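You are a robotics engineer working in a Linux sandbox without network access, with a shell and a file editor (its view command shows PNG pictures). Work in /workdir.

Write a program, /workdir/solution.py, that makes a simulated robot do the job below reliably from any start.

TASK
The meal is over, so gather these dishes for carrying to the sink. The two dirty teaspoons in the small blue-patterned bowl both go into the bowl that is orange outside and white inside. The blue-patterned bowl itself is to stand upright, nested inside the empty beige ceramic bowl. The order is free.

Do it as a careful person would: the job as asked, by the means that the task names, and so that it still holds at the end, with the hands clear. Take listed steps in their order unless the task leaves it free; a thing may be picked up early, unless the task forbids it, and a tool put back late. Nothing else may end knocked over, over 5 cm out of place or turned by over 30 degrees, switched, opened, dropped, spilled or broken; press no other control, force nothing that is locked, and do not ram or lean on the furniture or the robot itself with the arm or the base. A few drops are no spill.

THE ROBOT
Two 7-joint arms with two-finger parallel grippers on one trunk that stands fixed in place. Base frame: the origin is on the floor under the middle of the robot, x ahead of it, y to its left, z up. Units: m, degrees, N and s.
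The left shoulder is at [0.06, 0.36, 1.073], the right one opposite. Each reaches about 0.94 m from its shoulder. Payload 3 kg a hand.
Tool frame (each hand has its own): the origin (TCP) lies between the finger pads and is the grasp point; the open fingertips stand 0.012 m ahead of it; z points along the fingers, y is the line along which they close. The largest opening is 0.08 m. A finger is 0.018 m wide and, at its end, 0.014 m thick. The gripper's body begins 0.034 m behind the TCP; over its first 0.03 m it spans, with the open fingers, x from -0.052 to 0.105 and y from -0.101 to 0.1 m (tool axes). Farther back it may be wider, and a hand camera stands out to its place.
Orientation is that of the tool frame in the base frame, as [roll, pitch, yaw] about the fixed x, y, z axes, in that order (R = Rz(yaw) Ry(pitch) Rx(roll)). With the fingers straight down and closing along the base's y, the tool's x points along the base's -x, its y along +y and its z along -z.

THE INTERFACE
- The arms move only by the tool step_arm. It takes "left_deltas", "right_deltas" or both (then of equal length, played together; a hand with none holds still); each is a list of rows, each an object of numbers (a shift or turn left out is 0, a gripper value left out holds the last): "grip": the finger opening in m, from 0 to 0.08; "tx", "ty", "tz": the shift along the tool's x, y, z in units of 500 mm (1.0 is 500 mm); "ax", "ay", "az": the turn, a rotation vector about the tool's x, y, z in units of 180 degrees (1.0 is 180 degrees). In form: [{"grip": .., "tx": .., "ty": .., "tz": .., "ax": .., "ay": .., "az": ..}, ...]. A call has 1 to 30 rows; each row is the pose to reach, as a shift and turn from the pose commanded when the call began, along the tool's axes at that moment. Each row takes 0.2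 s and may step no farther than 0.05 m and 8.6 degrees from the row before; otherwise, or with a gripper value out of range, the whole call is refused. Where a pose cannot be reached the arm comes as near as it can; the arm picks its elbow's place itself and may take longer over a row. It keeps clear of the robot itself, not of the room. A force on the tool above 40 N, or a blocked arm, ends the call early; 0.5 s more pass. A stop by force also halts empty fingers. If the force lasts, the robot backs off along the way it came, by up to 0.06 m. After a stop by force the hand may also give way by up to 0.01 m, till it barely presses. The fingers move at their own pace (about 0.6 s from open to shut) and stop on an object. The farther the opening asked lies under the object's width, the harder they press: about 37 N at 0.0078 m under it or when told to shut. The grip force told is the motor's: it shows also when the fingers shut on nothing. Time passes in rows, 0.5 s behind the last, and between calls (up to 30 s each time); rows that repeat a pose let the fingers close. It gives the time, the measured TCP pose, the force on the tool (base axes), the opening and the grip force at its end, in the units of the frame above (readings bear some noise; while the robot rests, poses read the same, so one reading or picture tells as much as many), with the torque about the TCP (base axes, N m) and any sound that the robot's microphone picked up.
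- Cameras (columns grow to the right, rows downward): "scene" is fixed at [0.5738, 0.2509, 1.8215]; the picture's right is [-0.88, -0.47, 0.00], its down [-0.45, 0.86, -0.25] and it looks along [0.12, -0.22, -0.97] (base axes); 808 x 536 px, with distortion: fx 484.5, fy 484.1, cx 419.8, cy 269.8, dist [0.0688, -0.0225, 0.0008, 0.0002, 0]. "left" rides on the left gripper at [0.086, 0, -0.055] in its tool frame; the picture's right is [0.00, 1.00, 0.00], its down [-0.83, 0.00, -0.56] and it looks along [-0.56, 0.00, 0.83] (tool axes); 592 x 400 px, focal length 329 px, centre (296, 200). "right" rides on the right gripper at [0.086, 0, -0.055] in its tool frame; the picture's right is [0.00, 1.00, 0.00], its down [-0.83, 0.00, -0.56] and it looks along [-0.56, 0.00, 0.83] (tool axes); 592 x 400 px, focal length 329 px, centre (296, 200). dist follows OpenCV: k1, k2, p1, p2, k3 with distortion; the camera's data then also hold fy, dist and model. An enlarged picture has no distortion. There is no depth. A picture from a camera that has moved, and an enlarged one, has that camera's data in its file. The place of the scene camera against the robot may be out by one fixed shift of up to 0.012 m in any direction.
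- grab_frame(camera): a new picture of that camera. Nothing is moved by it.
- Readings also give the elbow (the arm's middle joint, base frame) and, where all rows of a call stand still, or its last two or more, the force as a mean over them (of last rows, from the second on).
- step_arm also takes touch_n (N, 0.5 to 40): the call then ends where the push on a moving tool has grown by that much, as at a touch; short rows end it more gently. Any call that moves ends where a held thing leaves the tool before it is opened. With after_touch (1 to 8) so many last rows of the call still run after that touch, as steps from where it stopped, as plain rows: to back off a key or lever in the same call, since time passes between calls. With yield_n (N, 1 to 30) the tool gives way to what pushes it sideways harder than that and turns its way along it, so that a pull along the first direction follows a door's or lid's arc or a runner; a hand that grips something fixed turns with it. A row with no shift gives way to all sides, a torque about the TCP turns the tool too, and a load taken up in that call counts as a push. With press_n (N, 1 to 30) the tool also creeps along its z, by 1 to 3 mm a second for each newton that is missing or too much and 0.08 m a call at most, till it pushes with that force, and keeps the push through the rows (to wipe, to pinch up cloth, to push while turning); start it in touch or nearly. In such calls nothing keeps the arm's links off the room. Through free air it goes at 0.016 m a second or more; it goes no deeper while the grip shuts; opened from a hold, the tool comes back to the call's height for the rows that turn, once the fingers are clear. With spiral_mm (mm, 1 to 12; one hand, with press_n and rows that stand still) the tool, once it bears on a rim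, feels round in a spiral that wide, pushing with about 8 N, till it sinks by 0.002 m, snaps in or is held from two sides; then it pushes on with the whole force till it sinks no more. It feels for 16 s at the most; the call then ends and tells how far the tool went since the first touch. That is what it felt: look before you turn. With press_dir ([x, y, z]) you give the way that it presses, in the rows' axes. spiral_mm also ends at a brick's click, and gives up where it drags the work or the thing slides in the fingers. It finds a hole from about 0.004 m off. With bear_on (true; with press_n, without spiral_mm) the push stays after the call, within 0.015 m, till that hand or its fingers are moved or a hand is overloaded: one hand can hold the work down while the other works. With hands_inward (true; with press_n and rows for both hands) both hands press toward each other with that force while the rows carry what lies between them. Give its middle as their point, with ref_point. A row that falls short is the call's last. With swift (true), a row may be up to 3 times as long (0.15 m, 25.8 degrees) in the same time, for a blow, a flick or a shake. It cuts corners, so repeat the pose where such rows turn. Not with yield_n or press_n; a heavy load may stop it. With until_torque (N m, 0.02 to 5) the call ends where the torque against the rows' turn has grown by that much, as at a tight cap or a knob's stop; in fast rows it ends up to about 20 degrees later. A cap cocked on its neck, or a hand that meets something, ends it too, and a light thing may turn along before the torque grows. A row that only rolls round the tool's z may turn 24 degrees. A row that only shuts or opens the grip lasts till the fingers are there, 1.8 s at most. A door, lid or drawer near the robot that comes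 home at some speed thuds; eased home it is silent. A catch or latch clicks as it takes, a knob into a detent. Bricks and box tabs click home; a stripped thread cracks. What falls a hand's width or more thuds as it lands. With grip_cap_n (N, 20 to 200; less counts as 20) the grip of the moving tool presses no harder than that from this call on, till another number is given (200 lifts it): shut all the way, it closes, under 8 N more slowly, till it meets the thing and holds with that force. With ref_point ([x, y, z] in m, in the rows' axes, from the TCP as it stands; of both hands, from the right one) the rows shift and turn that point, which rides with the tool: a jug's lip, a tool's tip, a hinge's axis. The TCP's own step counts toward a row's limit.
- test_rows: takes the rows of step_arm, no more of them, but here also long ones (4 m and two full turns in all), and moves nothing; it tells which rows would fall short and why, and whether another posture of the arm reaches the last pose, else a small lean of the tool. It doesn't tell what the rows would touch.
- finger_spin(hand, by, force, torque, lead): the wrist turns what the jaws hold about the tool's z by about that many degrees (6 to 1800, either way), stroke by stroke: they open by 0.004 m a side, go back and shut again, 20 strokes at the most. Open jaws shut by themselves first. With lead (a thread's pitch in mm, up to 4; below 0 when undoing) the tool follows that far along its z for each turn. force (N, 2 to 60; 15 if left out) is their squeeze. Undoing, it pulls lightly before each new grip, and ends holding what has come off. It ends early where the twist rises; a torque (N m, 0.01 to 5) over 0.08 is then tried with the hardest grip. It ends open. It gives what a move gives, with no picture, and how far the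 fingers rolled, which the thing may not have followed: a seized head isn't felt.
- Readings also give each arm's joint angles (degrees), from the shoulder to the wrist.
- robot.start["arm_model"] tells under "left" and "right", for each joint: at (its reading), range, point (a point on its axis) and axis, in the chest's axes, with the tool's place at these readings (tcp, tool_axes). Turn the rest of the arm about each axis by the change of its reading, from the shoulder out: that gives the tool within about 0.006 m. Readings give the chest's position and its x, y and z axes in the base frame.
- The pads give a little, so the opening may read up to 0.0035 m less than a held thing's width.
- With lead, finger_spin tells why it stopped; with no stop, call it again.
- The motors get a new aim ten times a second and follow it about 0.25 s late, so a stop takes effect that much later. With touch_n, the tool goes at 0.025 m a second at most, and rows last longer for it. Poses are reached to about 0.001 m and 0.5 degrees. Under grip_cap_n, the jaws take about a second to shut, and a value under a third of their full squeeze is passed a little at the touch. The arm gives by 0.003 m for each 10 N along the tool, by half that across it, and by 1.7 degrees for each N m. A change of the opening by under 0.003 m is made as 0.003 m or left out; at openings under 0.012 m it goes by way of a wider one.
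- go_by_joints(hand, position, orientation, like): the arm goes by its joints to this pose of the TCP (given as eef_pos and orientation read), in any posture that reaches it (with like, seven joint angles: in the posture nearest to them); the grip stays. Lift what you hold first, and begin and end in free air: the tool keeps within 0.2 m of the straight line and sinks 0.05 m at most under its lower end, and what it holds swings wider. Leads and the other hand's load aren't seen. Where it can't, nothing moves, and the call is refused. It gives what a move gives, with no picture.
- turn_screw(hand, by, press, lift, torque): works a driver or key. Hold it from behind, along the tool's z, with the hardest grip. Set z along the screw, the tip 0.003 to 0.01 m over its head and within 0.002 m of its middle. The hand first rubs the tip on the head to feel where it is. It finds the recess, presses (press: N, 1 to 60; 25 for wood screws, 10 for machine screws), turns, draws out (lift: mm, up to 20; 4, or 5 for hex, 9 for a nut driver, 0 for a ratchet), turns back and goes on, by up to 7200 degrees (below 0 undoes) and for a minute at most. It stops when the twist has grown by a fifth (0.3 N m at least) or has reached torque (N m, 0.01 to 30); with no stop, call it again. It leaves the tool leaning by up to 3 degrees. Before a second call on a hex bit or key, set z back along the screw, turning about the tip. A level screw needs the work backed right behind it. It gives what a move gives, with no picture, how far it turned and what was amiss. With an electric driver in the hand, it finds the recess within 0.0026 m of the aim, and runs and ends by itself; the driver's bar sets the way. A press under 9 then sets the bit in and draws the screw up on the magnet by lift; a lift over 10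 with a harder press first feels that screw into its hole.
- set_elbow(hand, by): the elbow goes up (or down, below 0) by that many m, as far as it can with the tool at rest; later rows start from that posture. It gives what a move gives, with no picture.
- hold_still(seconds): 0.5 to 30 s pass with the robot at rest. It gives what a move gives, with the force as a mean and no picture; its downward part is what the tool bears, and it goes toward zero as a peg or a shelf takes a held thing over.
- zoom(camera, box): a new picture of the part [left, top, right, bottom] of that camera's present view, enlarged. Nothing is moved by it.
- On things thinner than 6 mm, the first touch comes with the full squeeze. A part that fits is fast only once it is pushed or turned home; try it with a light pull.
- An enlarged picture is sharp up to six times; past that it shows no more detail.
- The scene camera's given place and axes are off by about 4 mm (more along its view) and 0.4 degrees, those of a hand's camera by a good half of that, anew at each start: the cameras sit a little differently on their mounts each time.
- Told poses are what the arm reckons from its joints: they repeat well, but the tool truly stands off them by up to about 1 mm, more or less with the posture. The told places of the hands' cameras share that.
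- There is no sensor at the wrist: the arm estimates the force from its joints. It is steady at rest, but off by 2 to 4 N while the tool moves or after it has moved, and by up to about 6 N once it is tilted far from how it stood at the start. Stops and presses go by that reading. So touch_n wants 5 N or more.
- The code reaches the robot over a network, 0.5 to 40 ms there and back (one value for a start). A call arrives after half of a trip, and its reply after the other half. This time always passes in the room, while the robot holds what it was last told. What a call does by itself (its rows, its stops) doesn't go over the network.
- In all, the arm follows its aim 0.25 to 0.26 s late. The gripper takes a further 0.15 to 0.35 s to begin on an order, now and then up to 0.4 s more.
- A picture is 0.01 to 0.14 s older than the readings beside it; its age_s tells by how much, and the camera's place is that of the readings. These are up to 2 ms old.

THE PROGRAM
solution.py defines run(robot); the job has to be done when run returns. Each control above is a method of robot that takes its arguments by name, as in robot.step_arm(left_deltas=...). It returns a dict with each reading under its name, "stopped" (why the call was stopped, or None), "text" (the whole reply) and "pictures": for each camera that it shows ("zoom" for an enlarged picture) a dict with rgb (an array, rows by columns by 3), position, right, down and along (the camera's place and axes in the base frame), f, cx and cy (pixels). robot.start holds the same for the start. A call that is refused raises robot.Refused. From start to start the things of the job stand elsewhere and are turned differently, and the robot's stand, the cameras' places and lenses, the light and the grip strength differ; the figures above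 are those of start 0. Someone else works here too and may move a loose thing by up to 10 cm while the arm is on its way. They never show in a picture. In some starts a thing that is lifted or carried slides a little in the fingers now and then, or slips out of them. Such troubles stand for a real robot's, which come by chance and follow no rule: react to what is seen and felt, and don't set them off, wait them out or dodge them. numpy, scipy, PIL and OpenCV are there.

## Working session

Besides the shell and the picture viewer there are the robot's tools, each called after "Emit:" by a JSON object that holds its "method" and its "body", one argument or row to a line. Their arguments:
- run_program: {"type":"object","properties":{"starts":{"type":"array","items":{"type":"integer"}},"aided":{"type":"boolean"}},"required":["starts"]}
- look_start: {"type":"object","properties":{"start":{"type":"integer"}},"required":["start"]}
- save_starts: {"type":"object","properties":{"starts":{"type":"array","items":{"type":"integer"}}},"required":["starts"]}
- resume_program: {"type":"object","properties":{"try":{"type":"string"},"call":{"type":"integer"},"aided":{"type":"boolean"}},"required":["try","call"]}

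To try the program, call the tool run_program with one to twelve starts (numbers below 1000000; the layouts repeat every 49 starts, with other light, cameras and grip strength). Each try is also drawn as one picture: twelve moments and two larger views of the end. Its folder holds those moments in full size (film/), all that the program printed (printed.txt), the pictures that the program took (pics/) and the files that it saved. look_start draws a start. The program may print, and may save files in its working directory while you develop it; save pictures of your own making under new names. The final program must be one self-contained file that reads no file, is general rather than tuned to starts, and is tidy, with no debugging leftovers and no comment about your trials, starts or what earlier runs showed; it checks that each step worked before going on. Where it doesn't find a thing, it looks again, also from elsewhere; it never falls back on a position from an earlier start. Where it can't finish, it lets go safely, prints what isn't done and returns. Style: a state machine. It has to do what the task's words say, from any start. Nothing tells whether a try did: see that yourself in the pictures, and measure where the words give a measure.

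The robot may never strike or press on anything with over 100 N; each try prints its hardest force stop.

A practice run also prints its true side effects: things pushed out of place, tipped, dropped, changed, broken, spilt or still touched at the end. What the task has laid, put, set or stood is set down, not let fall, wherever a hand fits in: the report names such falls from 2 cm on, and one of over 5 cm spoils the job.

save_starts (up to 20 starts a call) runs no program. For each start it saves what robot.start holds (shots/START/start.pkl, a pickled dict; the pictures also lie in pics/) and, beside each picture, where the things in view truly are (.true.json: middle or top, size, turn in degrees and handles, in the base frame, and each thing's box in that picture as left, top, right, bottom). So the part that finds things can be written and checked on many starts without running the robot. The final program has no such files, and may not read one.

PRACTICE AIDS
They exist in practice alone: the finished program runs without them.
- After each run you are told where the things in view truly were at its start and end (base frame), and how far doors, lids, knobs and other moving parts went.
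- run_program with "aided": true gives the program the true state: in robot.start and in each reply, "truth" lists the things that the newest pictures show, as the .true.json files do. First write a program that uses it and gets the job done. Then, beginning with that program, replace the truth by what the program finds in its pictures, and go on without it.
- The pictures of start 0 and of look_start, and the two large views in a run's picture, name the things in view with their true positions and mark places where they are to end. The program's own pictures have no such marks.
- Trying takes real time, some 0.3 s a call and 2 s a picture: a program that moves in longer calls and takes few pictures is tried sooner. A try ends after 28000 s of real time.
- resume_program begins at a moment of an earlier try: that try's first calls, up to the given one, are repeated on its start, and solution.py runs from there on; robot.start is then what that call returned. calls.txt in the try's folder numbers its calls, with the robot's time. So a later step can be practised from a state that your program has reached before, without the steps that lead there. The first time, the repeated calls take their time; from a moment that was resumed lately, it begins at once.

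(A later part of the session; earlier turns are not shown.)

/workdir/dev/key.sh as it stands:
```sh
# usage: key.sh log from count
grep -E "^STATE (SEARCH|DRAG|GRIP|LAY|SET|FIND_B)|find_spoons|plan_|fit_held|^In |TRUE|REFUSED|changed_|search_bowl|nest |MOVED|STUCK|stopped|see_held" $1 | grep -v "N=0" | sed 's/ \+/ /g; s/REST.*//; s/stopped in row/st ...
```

```bash
cd /workdir && sh dev/key.sh runs/011_start1/log.txt 1 34 | grep -v changed_ | cut -c1-190; echo; sh dev/key.sh runs/011_start29/log.txt 1 70 | grep -v changed_ | cut -c1-190
```

```text
 [9] find_spoons 8.9s N=2 [0.57 0.64] [ 0.7859 -0.0918 0.7929] [-104. 23. 1.] err [ 1. -1. 2.] 4 | [0.46 0.68] [ 0.8167 -0.0924 0.7932] [-64. 26. -13.] err [ 1. -1. 1.] 7 
STATE GRIP_SPOON
 [9] plan_spoon_grasp 0.7s [ 0.7757 -0.132 0.8104] hd -104 lean [ 0. 0. -0.] open 0.036
In LAY_SPOON, TEST drop at 0.00.
 [21] find_spoons 7.0s N=2 [0.56 0.59] [ 0.7746 -0.0974 0.7962] [-98. 25. -13.] err [ 2. -3. 1.] 7 | [0.41 0.72] [ 0.821 -0.0912 0.7923] [-64. 26. 4.] err [ 2. -2. 2.] 6 
STATE GRIP_SPOON
 [21] plan_spoon_grasp 0.6s [ 0.7692 -0.1377 0.8155] hd -98 lean [ 0. 0. -0.] open 0.036
STATE LAY_SPOON
 [27] fit_held_spoon 0.9s ('0.67 pitch 27 (exp 25) [ 0.0464 -0.0007] roll 0', ('miderr', array([-1., -0., 0.])))
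 [27] plan_laying 0.4s [ 0.7167 -0.3065 0.8405] hd -149 lean [-15. -9. -0.]
 [33] find_spoons 5.1s N=1 [0.58 0.79] [ 0.7376 -0.2803 0.7853] [-158. 26. 4.] err [-2. -0. -1.] 2 
 [37] find_spoons 14.0s N=1 [0.58 0.69] [ 0.8209 -0.0904 0.7913] [-65. 27. 11.] err [ 1. -0. 2.] 3 
STATE GRIP_SPOON
 [37] plan_spoon_grasp 0.8s [ 0.8381 -0.1267 0.8115] hd -63 lean [ 9. -9. -0.] open 0.036
In LAY_SPOON, TEST drop at 0.12.
 [45] find_spoons 5.1s N=1 [0.57 0.77] [ 0.7373 -0.2807 0.786 ] [-158. 25. 4.] err [-2. -1. -0.] 2 
 [49] find_spoons 5.1s N=1 [0.57 0.61] [ 0.7995 -0.1008 0.7941] [-73. 29. 1.] err [1. 1. 4.] 4 
STATE GRIP_SPOON
 [49] plan_spoon_grasp 0.3s [ 0.8112 -0.1384 0.8158] hd -73 lean [ 0. 0. -0.] open 0.036
STATE LAY_SPOON
 [55] fit_held_spoon 0.9s ('0.75 pitch 28 (exp 29) [ 0.0448 -0.004 ] roll 0', ('miderr', array([-2., -1., 2.])))
 [55] plan_laying 0.4s [ 0.7125 -0.3093 0.8328] hd -149 lean [-8. -5. -0.]
 [61] find_spoons 4.2s N=1 [0.65 0.71] [ 0.7399 -0.286 0.7889] [-155. 24. 3.] err [-2. -1. -1.] 3 
STATE SEARCH_TABLE
 REFUSED go_by_joints it found no way there; nothing moved
In SEARCH_TABLE, the right hand was held up on its way.
 [79] find_spoons 4.1s N=1 [0.64 0.72] [ 0.7406 -0.2855 0.7894] [-155. 25. -3.] err [-2. -0. 0.] 2 
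STATE SEARCH_TABLE
 REFUSED go_by_joints it found no way there; nothing moved
 REFUSED go_by_joints it found no way there; nothing moved
In SEARCH_TABLE, the right hand was held up on its way.
 [97] find_spoons 4.4s N=1 [0.68 0.73] [ 0.7401 -0.2859 0.7898] [-154. 24. 2.] err [-2. -1. 0.] 3 
STATE SEARCH_TABLE

 [9] find_spoons 6.2s N=2 [0.58 0.61] [ 0.8359 -0.0915 0.7916] [-105. 23. 0.] err [ 0. -1. 1.] 3 | [0.51 0.65] [ 0.867 -0.0919 0.7916] [-64. 25. -10.] err [ 1. -1. -1.] 6 
STATE GRIP_SPOON
 [9] plan_spoon_grasp 1.2s [ 0.8254 -0.1316 0.8092] hd -103 lean [ 4. -1. -0.] open 0.036
In LAY_SPOON, TEST drop at 0.00.
 [21] find_spoons 3.6s N=2 [0.57 0.64] [ 0.8688 -0.0906 0.7915] [-66. 26. 3.] err [ 2. -1. 2.] 4 | [0.51 0.49] [ 0.8119 -0.0957 0.7984] [-117. 33. -10.] err [0. 0. 2.] 4 
STATE GRIP_SPOON
 [21] plan_spoon_grasp 3.5s [ 0.8882 -0.135 0.8155] hd -56 lean [19. 10. -0.] open 0.036
STATE LAY_SPOON
 [27] fit_held_spoon 1.1s ('0.79 pitch 26 (exp 26) [0.0539 0.0047] roll 270', ('miderr', array([ 4., -7., -4.])))
 [27] plan_laying 0.4s [ 0.6836 -0.2983 0.8455] hd -150 lean [-16. -9. -0.]
 [33] find_spoons 4.6s N=1 [0.57 0.68] [ 0.7193 -0.2752 0.7838] [-141. 25. 173.] err [-63. -55. -3.] 131 
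 [37] find_spoons 7.0s N=1 [0.58 0.59] [ 0.828 -0.0934 0.7921] [-105. 27. -7.] err [ 1. -1. -0.] 4 
STATE GRIP_SPOON
 [37] plan_spoon_grasp 0.3s [ 0.8176 -0.1321 0.8126] hd -105 lean [ 0. 0. -0.] open 0.036
In LAY_SPOON, TEST drop at 0.11.
 [45] find_spoons 6.4s N=1 [0.58 0.7 ] [ 0.7191 -0.2751 0.7842] [-141. 24. 175.] err [-63. -54. -2.] 131 
 [49] find_spoons 11.1s N=1 [0.57 0.61] [ 0.8217 -0.0935 0.7947] [-152. 28. 10.] err [-1. -1. 1.] 6 
STATE GRIP_SPOON
 [49] plan_spoon_grasp 0.3s [ 0.7867 -0.1122 0.8159] hd -152 lean [ 0. 0. -0.] open 0.036
STATE LAY_SPOON
 c122 step right t181.0 [0.7672, -0.1184, 0.9591] [20, 43, -2, 71, 1, 66, -10] F [0.2, 0.7, -0.1] w 0.0 stop 4 (right hand): the held thing left the tool
In LAY_SPOON, the held thing slipped out of the fingers.
 [57] find_spoons 4.3s N=1 [0.54 0.7 ] [ 0.7192 -0.2748 0.7837] [-141. 25. 180.] err [-63. -54. -3.] 131 
STATE SEARCH_TABLE
 [65] find_spoons 3.6s N=1 [0.55 0.82] [ 0.7458 -0.109 0.7597] [ 49. 6. 178.] err [60. 64. 4.] 143 
STATE GRIP_SPOON
 [65] plan_spoon_grasp 0.6s [ 0.7681 -0.0836 0.7719] hd 49 lean [17. 1. -0.] open 0.036
 [72] find_spoons 7.3s N=1 [0.29 0.7 ] [ 0.7462 -0.1075 0.7589] [ 45. 7. 183.] err [64. 62. 2.] 141 
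STATE SEARCH_TABLE
 [76] find_spoons 4.8s N=1 [0.52 0.82] [ 0.7463 -0.11 0.7607] [ 45. 6. 178.] err [64. 60. 4.] 143 
STATE GRIP_SPOON
 [76] plan_spoon_grasp 0.7s [ 0.7703 -0.0862 0.7699] hd 45 lean [14. 3. -0.] open 0.036
STATE DRAG_SPOON
 [76] plan_dragging 2.2s [ 0.7502 -0.1042 0.7718] hd 80 lean [ 5. 28. -0.] [-0.0676 0.0181 0. ]
 TRUE-MOVE orange [0.674, -0.22, 0.788] 0
STATE SEARCH_TABLE
 [84] find_spoons 8.1s N=1 [0.45 0.82] [ 0.6821 -0.0924 0.7606] [ 42. 5. 181.] err [68. 57. 3.] 142 
 [106] find_spoons 4.8s N=1 [0.58 0.76] [ 0.664 -0.2276 0.7821] [-147. 23. 196.] err [-69. -47. -6.] 131 
STATE SEARCH_TABLE
 [114] find_spoons 4.7s N=1 [0.48 0.5 ] [ 0.6649 -0.2261 0.7851] [-146. 25. 198.] err [-67. -46. -1.] 128 
 [117] find_spoons 3.3s N=1 [0.5 0.84] [ 0.6816 -0.0931 0.7607] [ 42. 6. 185.] err [67. 57. 3.] 143 
STATE GRIP_SPOON
 [117] plan_spoon_grasp 0.3s [ 0.7217 -0.0573 0.7678] hd 42 lean [12. 5. -0.] open 0.036
STATE LAY_SPOON
 [123] fit_held_spoon 1.6s ('0.54 pitch -8 (exp -6) [ 0.0528 -0.0067] roll 180', ('miderr', array([-1., -1., -1.])))
 [123] plan_laying 0.7s [ 0.6214 -0.2308 0.8412] hd -153 lean [-42. -21. -0.]
 [129] find_spoons 2.8s N=2 [0.48 0.62] [ 0.6602 -0.2233 0.7862] [-141. 25. 207.] err [-59. -51. -10.] 122 | [0.69 0.42] [ 0.6649 -0.2272 0.7845] [-147. 23. 188.] err [-57. -52. -13.] 122 
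```

```bash
cd /workdir && wc -l src/*.py && cat src/a_base.py src/b_pic.py src/c_bowl.py
```

```text
  114 src/a_base.py
  122 src/b_pic.py
  129 src/c_bowl.py
  225 src/d_spoon.py
  187 src/e_arm.py
  169 src/f_plan.py
  393 src/g_job.py
 1339 total
"""Puts two teaspoons into the orange bowl and nests the blue bowl in the beige one.

The right hand moves the spoons, the left hand moves the bowl, and the idle hand's
camera watches what the other one holds. Lengths are in m, angles in radians, and
places in the robot's base frame.
"""
from collections import Counter, namedtuple
from enum import Enum, auto
from itertools import product

import cv2
import numpy as np
from scipy.spatial.transform import Rotation

UP = np.array([0.0, 0.0, 1.0])
FLAT = np.array([1.0, 1.0, 0.0])
TABLE = 0.75
CLEAR = TABLE + 0.21  # a hand at this height passes over the dishes with what it holds
DEG = np.pi / 180


# ---------------------------------------------------------------- geometry

def norm(v):
    return np.linalg.norm(v, axis=-1)


def unit(v):
    v = np.asarray(v, float)
    return v / np.maximum(norm(v), 1e-12)[..., None]


def ray(azimuth, elevation=0.0):
    """Unit vectors of the given compass directions and rises."""
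    azimuth, elevation = np.broadcast_arrays(azimuth, elevation)
    level = np.cos(elevation)
    return np.stack([np.cos(azimuth) * level, np.sin(azimuth) * level, np.sin(elevation)], -1)


def azimuth_of(v):
    return np.arctan2(v[..., 1], v[..., 0])


def elevation_of(v):
    return np.arctan2(v[..., 2], norm(v[..., :2]))


def gap(a, b):
    """Distance between places as seen from above."""
    return norm((a - b)[..., :2])


def at_height(place, z):
    return place * FLAT + UP * z


def grid(*steps):
    """Every combination of the given values, one in each row."""
    return np.stack(np.meshgrid(*steps), -1).reshape(-1, len(steps))


def turn(rotation_vector):
    return Rotation.from_rotvec(rotation_vector).as_matrix()


def turn_between(a, b):
    """The shortest turn from one unit vector to another."""
    return turn(unit(np.cross(a, b)) * np.arccos(np.clip(a @ b, -1, 1)))


class Pose(namedtuple('Pose', 'place axes')):
    """A frame: its origin, and its axes as columns."""

    def apply(self, points):
        return self.place + points @ self.axes.T

    def local(self, points):
        return (points - self.place) @ self.axes

    def shifted(self, shift):
        return Pose(self.place + shift, self.axes)

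    def raised_to(self, height):
        return Pose(at_height(self.place, height), self.axes)

    def backed(self, distance):
        return self.shifted(-distance * self.axes[:, 2])


def tool_axes(heading, lean=np.zeros(3)):
    """A hand with its camera side toward `heading` and its fingers swung from straight down
    toward the level vector `lean`, by that vector's length."""
    x = ray(heading)
    return turn(np.cross(lean, UP)) @ np.column_stack([x, np.cross(x, UP), -UP])


def heading_and_lean(axes):
    lean = unit(axes[:, 2] * FLAT) * (elevation_of(axes[:, 2]) + np.pi / 2)
    return azimuth_of(turn(np.cross(UP, lean)) @ axes[:, 0]), lean


def climb(score, start, spread, rounds=9, samples=240):
    """Maximises a vectorised score by sampling ever closer round the best guesses."""
    random = np.random.default_rng(0)
    best = mean = np.array(start, float)
    cover = np.diag(np.square(spread))
    for _ in range(rounds):
        guesses = random.multivariate_normal(mean, cover, samples)
        guesses[:2] = best, mean
        values = score(guesses)
        elite = guesses[np.argsort(-values)[:samples // 10]]
        cover = 0.25 * cover + 0.75 * (elite - mean).T @ (elite - mean) / len(elite)
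        best, mean = elite[0], elite.mean(0)
    return best, values.max()


# ---------------------------------------------------------------- pictures

def project(camera, points):
    """Pixel columns and rows of points in a camera's picture."""
    offset = points - camera['position']
    depth = np.maximum(offset @ camera['along'], 1e-3)
    x = np.clip(offset @ camera['right'] / depth, -1.5, 1.5)
    y = np.clip(offset @ camera['down'] / depth, -1.5, 1.5)
    if camera.get('dist') is not None:
        k1, k2, p1, p2, k3 = camera['dist']
        r2 = x * x + y * y
        gain = 1 + r2 * (k1 + r2 * (k2 + r2 * k3))
        x, y = (x * gain + 2 * p1 * x * y + p2 * (r2 + 2 * x * x),
                y * gain + 2 * p2 * x * y + p1 * (r2 + 2 * y * y))
    return camera['cx'] + camera['f'] * x, camera['cy'] + camera.get('fy', camera['f']) * y


class Patch:
    """A picture laid out on a square of a plane, with its edges sorted by direction."""

    DIRECTIONS = 16

    def __init__(self, camera, middle, half, pixel, axes=np.eye(3)):
        self.eye, self.middle, self.axes, self.pixel = camera['position'], middle, axes, pixel
        self.half = int(half / pixel)
        self.size = 2 * self.half + 1
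        rows, columns = np.mgrid[:self.size, :self.size]
        u, v = (a.astype(np.float32) for a in project(camera, self.place(columns, rows)))
        height, width = camera['rgb'].shape[:2]
        self.seen = (u > 2) & (u < width - 3) & (v > 2) & (v < height - 3)
        shrink = pixel * camera['f'] / norm(middle - self.eye)
        smooth = cv2.GaussianBlur(camera['rgb'].astype(np.float32), (0, 0), max(0.7, 0.5 * shrink))
        self.colour = cv2.remap(smooth, u, v, cv2.INTER_LINEAR, borderMode=cv2.BORDER_REPLICATE)
        self.shade = cv2.GaussianBlur(np.log(self.colour + 12), (0, 0), 0.8)
        self.maps = {}

    def place(self, column, row):
        steps = np.stack([column - self.half, row - self.half], -1) * self.pixel
        return self.middle + steps @ self.axes[:, :2].T

    def locate(self, points):
        """Where the camera's lines of sight to the points cross the plane, in pixels."""
        eye = (self.eye - self.middle) @ self.axes
        sight = (points - self.eye) @ self.axes
        return (eye[:2] - sight[..., :2] * eye[2] / sight[..., 2:]) / self.pixel + self.half

    def slopes(self):
        return [cv2.Sobel(self.shade, cv2.CV_32F, *order, scale=1 / 8) for order in ((1, 0), (0, 1))]

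    def thin_edges(self):
        """Strength (0 to 1) and direction of the lines where the colour changes fastest."""
        gx, gy = self.slopes()
        xx, yy, xy = (gx * gx).mean(2), (gy * gy).mean(2), (gx * gy).mean(2)
        across = 0.5 * np.arctan2(2 * xy, xx - yy)
        strength = np.sqrt(np.hypot(xx - yy, 2 * xy))
        rows, columns = np.mgrid[:self.size, :self.size].astype(np.float32)
        crest = self.seen.copy()
        for side in (-1, 1):
            crest &= strength >= cv2.remap(strength, columns + side * np.cos(across),
                                           rows + side * np.sin(across), cv2.INTER_LINEAR)
        faint = max(0.015, 2.5 * np.median(strength[self.seen])) if self.seen.any() else 1.0
        return crest * strength ** 2 / (strength ** 2 + faint ** 2), across + np.pi / 2

    def edges(self, slack):
        """For each direction, how well an edge within about `slack` of each pixel matches it."""
        if slack not in self.maps:
            strength, along = self.thin_edges()
            reach = int(np.ceil(2 * slack / self.pixel))
            falloff = np.exp(-0.5 * (np.arange(1, reach + 1) * self.pixel / slack) ** 2)
            maps = []
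            for k in range(self.DIRECTIONS):
                match = strength * np.cos(along - k * np.pi / self.DIRECTIONS) ** 12
                for axis in (0, 1):
                    spread = match
                    for step, share in enumerate(falloff, 1):
                        nearby = np.maximum(np.roll(match, step, axis), np.roll(match, -step, axis))
                        spread = np.maximum(spread, np.float32(share) * nearby)
                    match = spread
                maps.append(match)
            self.maps[slack] = np.array(maps, np.float32)
        return self.maps[slack]

    def direction(self, step):
        share = np.arctan2(step[..., 1], step[..., 0]) / np.pi
        return np.rint(share * self.DIRECTIONS).astype(int) % self.DIRECTIONS

    def index(self, pixels):
        column, row = np.moveaxis(np.clip(np.rint(pixels), 0, self.size - 1).astype(int), -1, 0)
        return row, column

    def support(self, outline, slack):
        """Edge match at each corner of closed outlines (..., corners, 3)."""
        pixels = self.locate(outline)
        step = np.roll(pixels, -1, -2) - np.roll(pixels, 1, -2)
        return self.edges(slack)[(self.direction(step), *self.index(pixels))]

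    def sweep(self, outline, slack):
        """Mean edge match of a closed outline in the plane (corners, 2), put at every pixel."""
        shifts = np.rint(outline / self.pixel).astype(int)
        directions = self.direction(np.roll(outline, -1, 0) - np.roll(outline, 1, 0))
        border = int(0.1 / self.pixel)
        if ('wide', slack) not in self.maps:
            padding = ((0, 0), (border, border), (border, border))
            self.maps['wide', slack] = np.pad((self.edges(slack) * 255).astype(np.uint16), padding)
        total = np.zeros((self.size, self.size), np.uint16)
        for k, (x, y) in zip(directions, shifts + border):
            total += self.maps['wide', slack][k, y:y + self.size, x:x + self.size]
        return total / np.float32(255 * len(outline))


def displaced(camera, shift):
    """The same picture, with all that it shows taken to stand farther on by `shift`."""
    return dict(camera, position=camera['position'] + shift)


def peaks(values, apart, count):
    """Columns and rows of the highest local maxima."""
    rows, columns = np.nonzero(values >= cv2.dilate(values, np.ones((apart, apart), np.uint8)))
    order = np.argsort(-values[rows, columns])[:count]
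    return columns[order], rows[order]


# ---------------------------------------------------------------- bowls

Shape = namedtuple('Shape', 'radius height depths radii')  # the wall's radii at depths under the rim
SHAPES = {
    'blue': Shape(0.0604, 0.053, (0, 0.023, 0.036, 0.053), (0.059, 0.054, 0.046, 0.028)),
    'cream': Shape(0.0756, 0.051, (0, 0.024, 0.051), (0.074, 0.066, 0.035)),
    'orange': Shape(0.0821, 0.075, (0, 0.053, 0.075), (0.081, 0.072, 0.052)),
}
CIRCLE = ray(np.arange(96) * np.pi / 48)
PALENESS = np.float32([-1.0, 0.45, 0.7])  # high on china, low on wood


class Bowl:
    """A bowl, given by the middle of its rim and the way that it opens."""

    def __init__(self, name, rim, opening=UP):
        self.name, self.shape, self.rim, self.opening = name, SHAPES[name], rim, opening
        self.tilt = np.pi / 2 - elevation_of(opening)

    def radius_and_depth(self, points):
        depth = (self.rim - points) @ self.opening
        return norm(points - self.rim + depth[..., None] * self.opening), depth

    def distance(self, points):
        """From each point to the wall."""
        depths = np.linspace(0, self.shape.height, 30)
        radii = np.interp(depths, self.shape.depths, self.shape.radii)
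        radius, depth = self.radius_and_depth(points)
        return np.hypot(radius[..., None] - radii, depth[..., None] - depths).min(-1)

    def outside_by(self, points):
        """How far the points that lie well under the rim are outside the wall."""
        radius, depth = self.radius_and_depth(points)
        return (radius - np.interp(depth, self.shape.depths, self.shape.radii))[depth > 0.012]

    def pierced_by(self, points):
        outside = self.outside_by(points)
        return (outside > 0.008).any() and (outside < -0.008).any()

    def overhangs(self, points):
        return not self.holds(points) and gap(points, self.rim).min() < self.shape.radius - 0.004

    def holds(self, points):
        return (self.outside_by(points) < 0).sum() > len(points) / 4


def rim_match(patch, radius):
    """How well a rim of this radius, with china inside and wood outside, fits round each pixel."""
    gx, gy = (g @ PALENESS for g in patch.slopes())
    length = np.hypot(gx, gy) + 0.02
    reach = int(radius / patch.pixel) + 4
    y, x = np.mgrid[-reach:reach + 1, -reach:reach + 1]
    distance = np.maximum(np.hypot(x, y), 1e-6)
    band = np.exp(-0.5 * (distance - radius / patch.pixel) ** 2)
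    band /= -band.sum() * distance
    return sum(cv2.filter2D(g / length * patch.seen, -1, band * k, borderType=cv2.BORDER_CONSTANT)
               for g, k in ((gx, x), (gy, y)))


def rim_candidates(camera, name, around, half, count):
    """Likely middles of a standing bowl's rim, with their matches."""
    shape = SHAPES[name]
    patch = Patch(camera, at_height(around, TABLE + shape.height), half, 0.002)
    match = rim_match(patch, shape.radius)
    columns, rows = peaks(match, 15, count)
    return list(zip(patch.place(columns, rows), match[rows, columns]))


def find_bowls(camera):
    """The likeliest places of all three bowls in a wide picture; those in doubt are left out."""
    options = []
    for name in SHAPES:
        candidates = rim_candidates(camera, name, np.array([0.7, 0.0, 0.0]), 0.72, 12)
        options.append([(rim, match) for rim, match in candidates if 0.35 < rim[0] < 1.02])
    choices = [choice for choice in product(*(option + [(None, 0.5)] for option in options))
               if all(a is None or b is None or a is b or gap(a, b) > 0.11
                      for (a, _), (b, _) in product(choice, choice))]
    best = max(choices, key=lambda choice: sum(match for _, match in choice))
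    return {name: Bowl(name, rim) for name, (rim, _) in zip(SHAPES, best) if rim is not None}


def rim_outline(poses, radius):
    """Rims for poses (x, y, z, slope along x, slope along y)."""
    rise = poses[..., 3:5] @ CIRCLE[:, :2].T
    return poses[..., None, :3] + radius * unit(CIRCLE + rise[..., None] * UP)


def fit_bowl(cameras, bowl, shift=0.003, rise=0.0, tilt=0.0):
    """Fits a bowl's rim to the pictures' edges, with the freedom given; gives it and its match."""
    radius = bowl.shape.radius
    patches = [Patch(camera, bowl.rim, radius + 0.045, 0.0007) for camera in cameras]
    pose = np.r_[bowl.rim, -bowl.opening[:2] / bowl.opening[2]]
    spread = np.array([shift, shift, rise, tilt, tilt])
    for slack, share in ((0.002, 1.0), (0.0008, 0.3)):
        def score(poses):
            rims = rim_outline(poses, radius)
            return np.mean([patch.support(rims, slack).mean(-1) for patch in patches], 0)
        pose, value = climb(score, pose, spread * share, 6, 300 if tilt else 100)
    return Bowl(bowl.name, pose[:3], unit(np.r_[-pose[3:], 1])), value


def spot_bowl(camera, bowl):
    """A bowl of this kind that stands within a hand's length of the given one, or None."""
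    best, least = None, 0.75
    for rim, paleness in rim_candidates(camera, bowl.name, bowl.rim, 0.22, 3):
        fit, match = fit_bowl([camera], Bowl(bowl.name, rim))
        if match > 0.3 and match + paleness > least and gap(fit.rim, bowl.rim) < 0.135:
            best, least = fit, match + paleness
    return best


def search_bowl(cameras, name, around):
    """The best fit of a bowl that may lean and ride on something, near a place, and its match."""
    shape = SHAPES[name]
    middle = at_height(around, TABLE + shape.height + 0.015)
    patches = [Patch(camera, middle, 0.16, 0.0015) for camera in cameras]
    steps = np.arange(-0.09, 0.091, 0.005)
    places = middle + grid(steps, steps, np.arange(-0.012, 0.03, 0.008))
    slopes = [direction[:2] * np.tan(tilt * DEG) for direction in CIRCLE[::8] for tilt in (13, 26, 39)]
    guesses = []
    for slope in slopes + [np.zeros(2)]:
        poses = np.c_[places, np.tile(slope, (len(places), 1))]
        rims = rim_outline(poses, shape.radius)[:, ::3]
        values = np.mean([patch.support(rims, 0.003).mean(-1) for patch in patches], 0)
        guesses.append((values.max(), Bowl(name, places[np.argmax(values)], unit(np.r_[-slope, 1]))))
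    guesses.sort(key=lambda guess: -guess[0])
    return max((fit_bowl(cameras, bowl, 0.003, 0.004, 0.1) for _, bowl in guesses[:4]), key=lambda fit: fit[1])
```

```bash
cd /workdir && cat src/d_spoon.py src/e_arm.py
```

```text
# ---------------------------------------------------------------- spoons

HALF_SPOON = 0.071


def teaspoon_outline():
    """Corners round a teaspoon: x runs from its head to its handle's end, z out of its hollow."""
    sweep = np.linspace(0, 0.9 * np.pi, 20)
    head = np.stack([-48 - 23 * np.cos(sweep), 15 * np.sin(sweep), 0 * sweep], -1)
    handle = [(-23, 3.2, 0.4), (-18, 2.7, 2), (-8, 2.4, 5.5), (5, 2.8, 5), (20, 4, 4.4),
              (40, 5.3, 3.4), (60, 6.5, 1.2), (66, 5.2, 1), (70, 3.2, 1), (71, 0, 1)]
    side = np.vstack([head, handle]) / 1000
    way = np.r_[0, np.cumsum(norm(np.diff(side, axis=0)))]
    side = np.stack([np.interp(np.linspace(0, way[-1], 45), way, c) for c in side.T], -1)
    return np.vstack([side, side[-2:0:-1] * [1, -1, 1]])


OUTLINE = teaspoon_outline()
HEAD = OUTLINE[:, 0] < -0.025


def spoon_outline(poses):
    """Outlines for poses (x, y, z, azimuth and elevation of the handle, roll)."""
    along = ray(poses[..., 3], poses[..., 4])
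    level = ray(poses[..., 3] + np.pi / 2)
    across = level * np.cos(poses[..., 5:]) + np.cross(along, level) * np.sin(poses[..., 5:])
    return poses[..., None, :3] + OUTLINE @ np.stack([along, across, np.cross(along, across)], -2)


class Spoon:
    def __init__(self, pose):
        self.pose, self.outline = pose, spoon_outline(pose)
        self.middle, self.along = pose[:3], ray(pose[3], pose[4])

    def at(self, distance):
        return self.middle + np.multiply.outer(distance, self.along)

    def apart(self, other):
        ends = np.array([-HALF_SPOON, HALF_SPOON])
        return norm(self.at(ends) - other.at(ends)).max()

    def support(self, patches):
        return np.array([patch.support(self.outline, 0.0008) for patch in patches])

    def behind(self, other, patches, margin):
        """Which corners lie within the other spoon's outline, grown by a margin, in each patch."""
        inside = []
        for patch in patches:
            border = patch.locate(other.outline).astype(np.float32)
            inside.append([cv2.pointPolygonTest(border, corner, True) * patch.pixel > -margin
                           for corner in patch.locate(self.outline).tolist()])
        return np.array(inside)


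def spoon_shapes(patch, count):
    """Head tip and handle end, on the patch's plane, of the most spoon-like outlines."""
    azimuths = np.arange(0, 360, 4) * DEG
    best = np.zeros((len(azimuths), patch.size, patch.size), np.float32)
    scales = np.zeros(best.shape, np.float32)
    for k, azimuth in enumerate(azimuths):
        for scale in (0.72, 0.8, 0.88, 0.96, 1.04):
            flat = (OUTLINE * [scale, 0.95, 0]) @ turn(UP * azimuth).T
            match = patch.sweep(flat[:, :2], 0.0016)
            scales[k][match > best[k]] = scale
            best[k] = np.maximum(best[k], match)
    rows, columns = np.mgrid[:patch.size, :patch.size]
    found = []
    for _ in range(count):
        k, row, column = np.unravel_index(np.argmax(best), best.shape)
        half = ray(azimuths[k]) * HALF_SPOON * scales[k, row, column]
        middle = patch.place(column, row)
        found.append((middle - half, middle + half))
        near = np.hypot(rows - row, columns - column) * patch.pixel < 0.011
        for other in range(k - 2, k + 3):
            best[other % len(azimuths)][near] = 0
    return found


def spoon_match(patches, poses, slack, roll=0.0):
    """Mean edge match of poses, less penalties for sinking in the table or straying from a roll."""
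    outlines = spoon_outline(poses)
    rolled = np.maximum(np.abs(np.sin(poses[..., 5] - roll)) - 0.5, 0)
    sunk = np.maximum(TABLE - 0.005 - outlines[..., 2].min(-1), 0)
    match = np.mean([patch.support(outlines, slack).mean(-1) for patch in patches], 0)
    return match - rolled - 10 * sunk


def raise_spoon(patches, eye, tip, end):
    """The best match of all patches, and its pose, along the lines of sight to a spoon's ends."""
    heights = np.arange(TABLE + 0.002, TABLE + 0.125, 0.004)[:, None]
    tips, ends = (eye + (p - eye) * (heights - eye[2]) / (p[2] - eye[2]) for p in (tip, end))
    tips, ends = np.repeat(tips, len(heights), 0), np.tile(ends, (len(heights), 1))
    span = ends - tips
    poses = np.c_[(tips + ends) / 2, azimuth_of(span), elevation_of(span), np.zeros(len(span))]
    misfit = np.maximum(np.abs(norm(span) - 2 * HALF_SPOON) - 0.008, 0)
    values = spoon_match(patches, poses, 0.0025) - 10 * misfit
    return values.max(), poses[np.argmax(values)]


def spoons_on_edge(patches, bowl):
    """Matches and poses of spoons that stand on one edge in a bowl, with the handle on its rim."""
    rests = grid(np.arange(0.005, 0.04, 0.005), np.arange(-0.03, 0.031, 0.004),
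                 np.arange(24, 37, 4) * DEG, (-np.pi / 2, np.pi / 2))
    out, lane, rise = rests[:, :1], rests[:, 1:2], rests[:, 2:3]
    guesses = []
    for azimuth in np.arange(0, 360, 4) * DEG:
        middles = bowl.rim + ray(azimuth) * out + ray(azimuth + np.pi / 2) * lane
        middles = at_height(middles, TABLE + 0.02 + 0.05 * np.sin(rise))
        poses = np.c_[middles, np.full(len(rests), azimuth), rests[:, 2:]]
        values = spoon_match(patches, poses, 0.0025, np.pi / 2)
        guesses += [(values[k], poses[k]) for k in np.argsort(-values)[:40]]
    return guesses


def fit_spoon(patches, pose):
    """Fits a spoon to the patches' edges, with its hollow as the pose has it or the other way."""
    def fit(start, slack, share):
        spread = np.array([0.002, 0.002, 0.003, 2 * DEG, 3 * DEG, 18 * DEG]) * share
        return climb(lambda poses: spoon_match(patches, poses, slack, pose[5]), start, spread, 6)

    rough = [fit(np.r_[pose[:5], pose[5] + flip], 0.0016, 1.0) for flip in (0, np.pi)]
    return Spoon(fit(max(rough, key=lambda pair: pair[1])[0], 0.0008, 0.4)[0])


def own_match(spoon, others, patches):
    """Edge matches of a spoon's head and handle, leaving out what other spoons hide or account for."""
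    free = np.ones((len(patches), len(OUTLINE)), bool)
    for other in others:
        free &= ~spoon.behind(other, patches, 0.002)
    support = spoon.support(patches) * free
    head = support[:, HEAD].sum() / max(free[:, HEAD].sum(), 0.3 * free[:, HEAD].size)
    handle = support[:, ~HEAD].sum() / max(free[:, ~HEAD].sum(), 0.7 * free[:, ~HEAD].size)
    return head, handle


def lies_on(spoon, other, patches):
    """Whether the spoon's edges, rather than the other one's, show where the two overlap."""
    def shown(one, two):
        overlap = one.behind(two, patches, -0.001)
        return one.support(patches)[overlap].sum() / (overlap.sum() + 1)
    return shown(spoon, other) > shown(other, spoon)


def confirm_spoons(patches, guesses, known, bowls):
    """The known spoons and those, up to two in all, that the best (match, pose) guesses fit."""
    spoons, tried, fits = list(known), [], []
    for _, pose in sorted(guesses, key=lambda guess: -guess[0])[:400]:
        guess = Spoon(pose)
        if len(tried) < 12 and all(guess.apart(other) > 0.012 for other in known + tried + fits):
            tried.append(guess)
            spoon = fit_spoon(patches, pose)
            if not any(bowl.pierced_by(spoon.outline) for bowl in bowls):
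                fits.append(spoon)
    while fits and len(spoons) < 2:
        head, handle = np.transpose([own_match(spoon, spoons, patches) for spoon in fits])
        values = (0.35 * head + 0.65 * handle) * (head > 0.28) * (handle > 0.4)
        if values.max() < 0.45:
            break
        spoons.append(fits.pop(np.argmax(values)))
    return spoons


def find_spoons(cameras, around, half, bowls):
    """The teaspoons near a place, the upper one first, from pictures taken at different spots."""
    middle = at_height(around, TABLE + 0.035)
    patches = [Patch(camera, middle, half + 0.02, 0.0006) for camera in cameras]
    guesses = [raise_spoon(patches, camera['position'], tip, end) for camera in cameras
               for tip, end in spoon_shapes(Patch(camera, middle, half, 0.0011), 12)]
    spoons = confirm_spoons(patches, guesses, [], bowls)
    for bowl in bowls:
        if len(spoons) < 2 and gap(bowl.rim, around) < 0.02:
            spoons = confirm_spoons(patches, spoons_on_edge(patches, bowl), spoons, bowls)
    if len(spoons) == 2 and lies_on(spoons[1], spoons[0], patches):
        spoons.reverse()
    return spoons


def changed_places(before, after, around, bowls):
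    """Places off the bowls where two pictures of the table differ, the plainest first."""
    old, new = (Patch(camera, at_height(around, TABLE), 0.45, 0.003) for camera in (before, after))
    change = new.shade - old.shade
    change = np.abs(change - np.median(change, (0, 1))).max(2)
    change = np.clip(change - 4 * np.median(change), 0, 0.3) * new.seen
    for bowl in bowls:
        rim = bowl.rim + CIRCLE * (bowl.shape.radius + 0.006)
        cv2.fillPoly(change, [np.rint(new.locate(rim)).astype(np.int32)], 0)
    return list(new.place(*peaks(cv2.GaussianBlur(change, (0, 0), 11), 31, 4)))


def held_outline(holds, roll):
    """Outlines in the tool's frame for holds (pitch about y, reach to the middle, offset)."""
    pitch, reach, offset = holds[..., :1], holds[..., 1:2], holds[..., 2:]
    along = np.cos(pitch) * [1, 0, 0] - np.sin(pitch) * UP
    normal = np.cross(along, [0, -1, 0])
    across = np.cos(roll) * np.array([0, -1, 0]) + np.sin(roll) * normal
    axes = np.stack([along, across, np.cross(along, across)], -2)
    return (normal * offset - along * reach)[..., None, :] + OUTLINE @ axes


def fit_held_spoon(sightings, hold, flat):
    """How a spoon sits in the fingers, from side pictures paired with the tool's poses.

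    Gives the hold, the roll and the match; `hold` is what is expected, and `flat` tells
    that the fingers are on the handle's faces rather than its edges.
    """
    patches = [Patch(camera, pose.place, 0.15, 0.0006, pose.axes[:, [0, 2, 1]])
               for camera, pose in sightings]
    in_sight = OUTLINE[:, 0] < hold[1] - 0.02

    def score(holds, roll):
        outlines = held_outline(holds, roll)
        matches = [patch.support(pose.apply(outlines), 0.0012)[..., in_sight].mean(-1)
                   for patch, (_, pose) in zip(patches, sightings)]
        return np.mean(matches, 0) - np.abs(holds - hold) @ [0.15, 2.0, 2.0]

    guesses = hold * [1, 1, 0] + grid(np.arange(-75, 76, 1.5) * DEG, np.arange(-0.021, 0.022, 0.003),
                                      np.arange(-0.012, 0.013, 0.002))
    fits = []
    for roll in np.array([0, np.pi]) + flat * np.pi / 2:
        start = guesses[np.argmax(score(guesses, roll))]
        best, value = climb(lambda holds: score(holds, roll), start, [DEG, 0.002, 0.001], 5, 120)
        fits.append((best, roll, value))
    return max(fits, key=lambda fit: fit[2])


# ---------------------------------------------------------------- arms

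class Stuck(Exception):
    """The step in hand can't go on."""


class Arm:
    """One arm with its gripper and its camera. `readings` is shared with the other arm."""

    def __init__(self, robot, hand, readings):
        self.robot, self.hand, self.readings = robot, hand, readings
        self.side = 1 if hand == 'left' else -1
        model, chest = robot.start['arm_model'][hand], np.array(readings['chest position'])
        self.at, self.limits = np.radians(model['at']), np.radians(model['range']) + [0.08, -0.08]
        self.points, self.joint_axes = chest + model['point'], unit(model['axis'])
        self.shoulder, self.first = self.points[0], self.pose
        self.limits[[3, 5], 0] = 41 * DEG, 8 * DEG  # keeps elbow and wrist from straightening
        self.camera = robot.start['pictures'][hand]
        self.mount = self.first.local(self.camera['position'])
        self.sight = self.camera['along'] @ self.first.axes
        self.holding = False

    @property
    def pose(self):
        angles = self.readings[f'{self.hand}_orientation']
        return Pose(np.array(self.readings[f'{self.hand}_eef_pos']),
                    Rotation.from_euler('xyz', angles, degrees=True).as_matrix())

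    @property
    def width(self):
        return self.readings[f'{self.hand}_gripper_width']

    def bearing(self, place):
        return azimuth_of(place - self.shoulder)

    def roll(self, place, heading):
        """About how the last joint stands for a heading, wrapped into that joint's range."""
        angle = self.side * (heading - np.pi - self.bearing(place))
        return (angle + 225 * DEG) % (2 * np.pi) - 225 * DEG

    def forward(self, joints):
        """The tool's pose at these joint angles, and its Jacobian."""
        frame, points, axes = Pose(np.zeros(3), np.eye(3)), [], []
        turns = turn(self.joint_axes * (joints - self.at)[:, None])
        for point, axis, rotation in zip(self.points, self.joint_axes, turns):
            points.append(frame.apply(point))
            axes.append(frame.axes @ axis)
            frame = Pose(frame.apply(point - rotation @ point), frame.axes @ rotation)
        tool = Pose(frame.apply(self.first.place), frame.axes @ self.first.axes)
        return tool, np.hstack([np.cross(axes, tool.place - points), axes]).T

    def posture(self, pose):
        """Joint angles that reach a pose with the elbow straight up, or None."""
        roll = self.roll(pose.place, heading_and_lean(pose.axes)[0])
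        joints = np.array([-self.side * self.bearing(pose.place), 0.3, 0, 1.6, 0, 1.1, roll])
        for _ in range(16):
            tool, jacobian = self.forward(joints)
            twist = Rotation.from_matrix(pose.axes @ tool.axes.T).as_rotvec()
            error = np.r_[pose.place - tool.place, twist]
            if norm(error) < 0.0005:
                return joints
            jacobian[:, 2] = 0
            step = jacobian.T @ np.linalg.solve(jacobian @ jacobian.T + 1e-4 * np.eye(6), error)
            joints = np.clip(joints + step / max(1, norm(step) / 0.6), *self.limits.T)
        return None

    def strain(self, *poses):
        """A cost for straightening elbow or wrist in any of the poses; infinite out of reach."""
        worst = 0.0
        for pose in poses:
            joints = self.posture(pose)
            if joints is None:
                return np.inf
            worst = max(worst, (46 - joints[3] / DEG) / 5, (24 - joints[5] / DEG) / 4)
        return worst

    def note(self, reply):
        self.readings.update(reply)
        if self.holding and (self.width < 0.0008 or 'left the tool' in (reply['stopped'] or '')):
            self.holding = False
            raise Stuck('the held thing slipped out of the fingers')

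    def is_at(self, pose, near=0.004):
        twist = Rotation.from_matrix(self.pose.axes.T @ pose.axes).magnitude()
        return norm(self.pose.place - pose.place) < near and twist < 10 * near

    def travel(self, pose):
        """Takes the empty hand by its joints to a pose well above the dishes."""
        if self.is_at(pose):
            return
        joints = self.posture(pose)
        if joints is None:
            raise Stuck(f'the {self.hand} hand has no posture for its next place')
        self.rise()
        angles = Rotation.from_matrix(pose.axes).as_euler('xyz', degrees=True)
        try:
            self.note(self.robot.go_by_joints(hand=self.hand, position=pose.place.tolist(),
                                              orientation=angles.tolist(),
                                              like=np.degrees(joints).tolist()))
        except self.robot.Refused:
            pass
        if not self.is_at(pose):
            self.glide(pose)

    def rise(self):
        """Takes the hand straight up, clear of the dishes."""
        if self.pose.place[2] < CLEAR - 0.01:
            self.glide(self.above(self.pose))

    def above(self, pose):
        """A pose lifted clear of the dishes, and drawn in a little."""
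        return pose.shifted(-0.02 * ray(self.bearing(pose.place))).raised_to(CLEAR)

    def path(self, goal, step):
        """Poses on the straight way to the goal, turning the way that the last joint can."""
        start, ends = self.pose, []
        for pose in (start, goal):
            heading, lean = heading_and_lean(pose.axes)
            heading = np.pi + self.bearing(pose.place) + self.side * self.roll(pose.place, heading)
            ends.append(np.r_[pose.place, heading, lean])
        change = ends[1] - ends[0]
        count = int(max(norm(change[:3]) / step, norm(change[3:]) / (6.5 * DEG))) + 1
        way = np.linspace(*ends, count + 1)[1:]
        return [Pose(values[:3], tool_axes(values[3], values[4:])) for values in way]

    def glide(self, goal, step=0.025, grip=None, **options):
        """Moves in a straight line; tells whether a touch that was asked for ended the move."""
        poses = self.path(goal, step)
        while poses:
            start, rows = self.pose, []
            part, poses = poses[:22], poses[22:]
            for pose in part:
                twist = Rotation.from_matrix(start.axes.T @ pose.axes).as_rotvec()
                values = np.r_[start.local(pose.place) / 0.5, twist / np.pi].tolist()
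                rows.append(dict(zip(('tx', 'ty', 'tz', 'ax', 'ay', 'az'), values)))
                if grip is not None:
                    rows[-1]['grip'] = grip
            self.note(self.robot.step_arm(**{f'{self.hand}_deltas': rows}, **options))
            if self.readings['stopped'] and 'touch_n' in options:
                return True
            if not self.is_at(part[-1], 0.008):
                raise Stuck(f'the {self.hand} hand was held up on its way')
        return False

    def grip(self, width):
        self.holding = False
        self.note(self.robot.step_arm(**{f'{self.hand}_deltas': [{'grip': float(width)}]}))

    def views(self, target):
        """Three poses for seeing a target in depth, from as near above it as the arm gets."""
        bearing, height = self.bearing(target), 0.28
        offsets = np.array([(-0.035, 0.06, 0), (0.045, 0, 0), (-0.035, -0.06, 0)]) @ turn(-UP * bearing)
        for back, swing in product(np.arange(0, 0.3, 0.02), (self.side * np.pi / 2, 0, np.pi)):
            poses, facing = [], ray(bearing + swing)
            for offset in offsets:
                eye = target + UP * height + offset - ray(bearing) * back
                lean = 28 * DEG + 0.6 * np.arctan(max((target - eye) @ facing, -0.02) / height)
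                axes = tool_axes(bearing + swing, facing * lean)
                poses.append(Pose(eye - axes @ self.mount, axes))
            if self.strain(*poses) < np.inf:
                return poses
        raise Stuck(f'the {self.hand} hand gets no view of its work')

    def station(self):
        """Where the hand waits: off the scene camera's view, looking across the table."""
        heading = -self.side * 52 * DEG
        axes = tool_axes(heading + np.pi, ray(heading) * 20 * DEG)
        return Pose(np.array([0.38, self.side * 0.31, 1.27]) - axes @ self.mount, axes)

    def look(self, middle, half):
        change = self.pose.axes @ self.first.axes.T
        camera = {key: change @ self.camera[key] for key in ('right', 'down', 'along')}
        camera = dict(self.camera, position=self.pose.apply(self.mount), **camera)
        return close_up(self.robot, self.hand, camera, middle, half)


def close_up(robot, name, camera, middle, half):
    """A new picture from a camera, enlarged to show `half` to all sides of a place."""
    height, width = camera['rgb'].shape[:2]
    along, across = camera['down'] * half, camera['right'] * half
    u, v = project(camera, middle + np.array([along, -along, across, -across]))
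    box = np.clip([u.min(), v.min(), u.max(), v.max()], 0, [width, height] * 2).astype(int)
    if min(box[2:] - box[:2]) < 40 or box[2] - box[0] > 0.8 * width:
        return robot.grab_frame(camera=name)['pictures'][name]
    return robot.zoom(camera=name, box=box.tolist())['pictures']['zoom']
```

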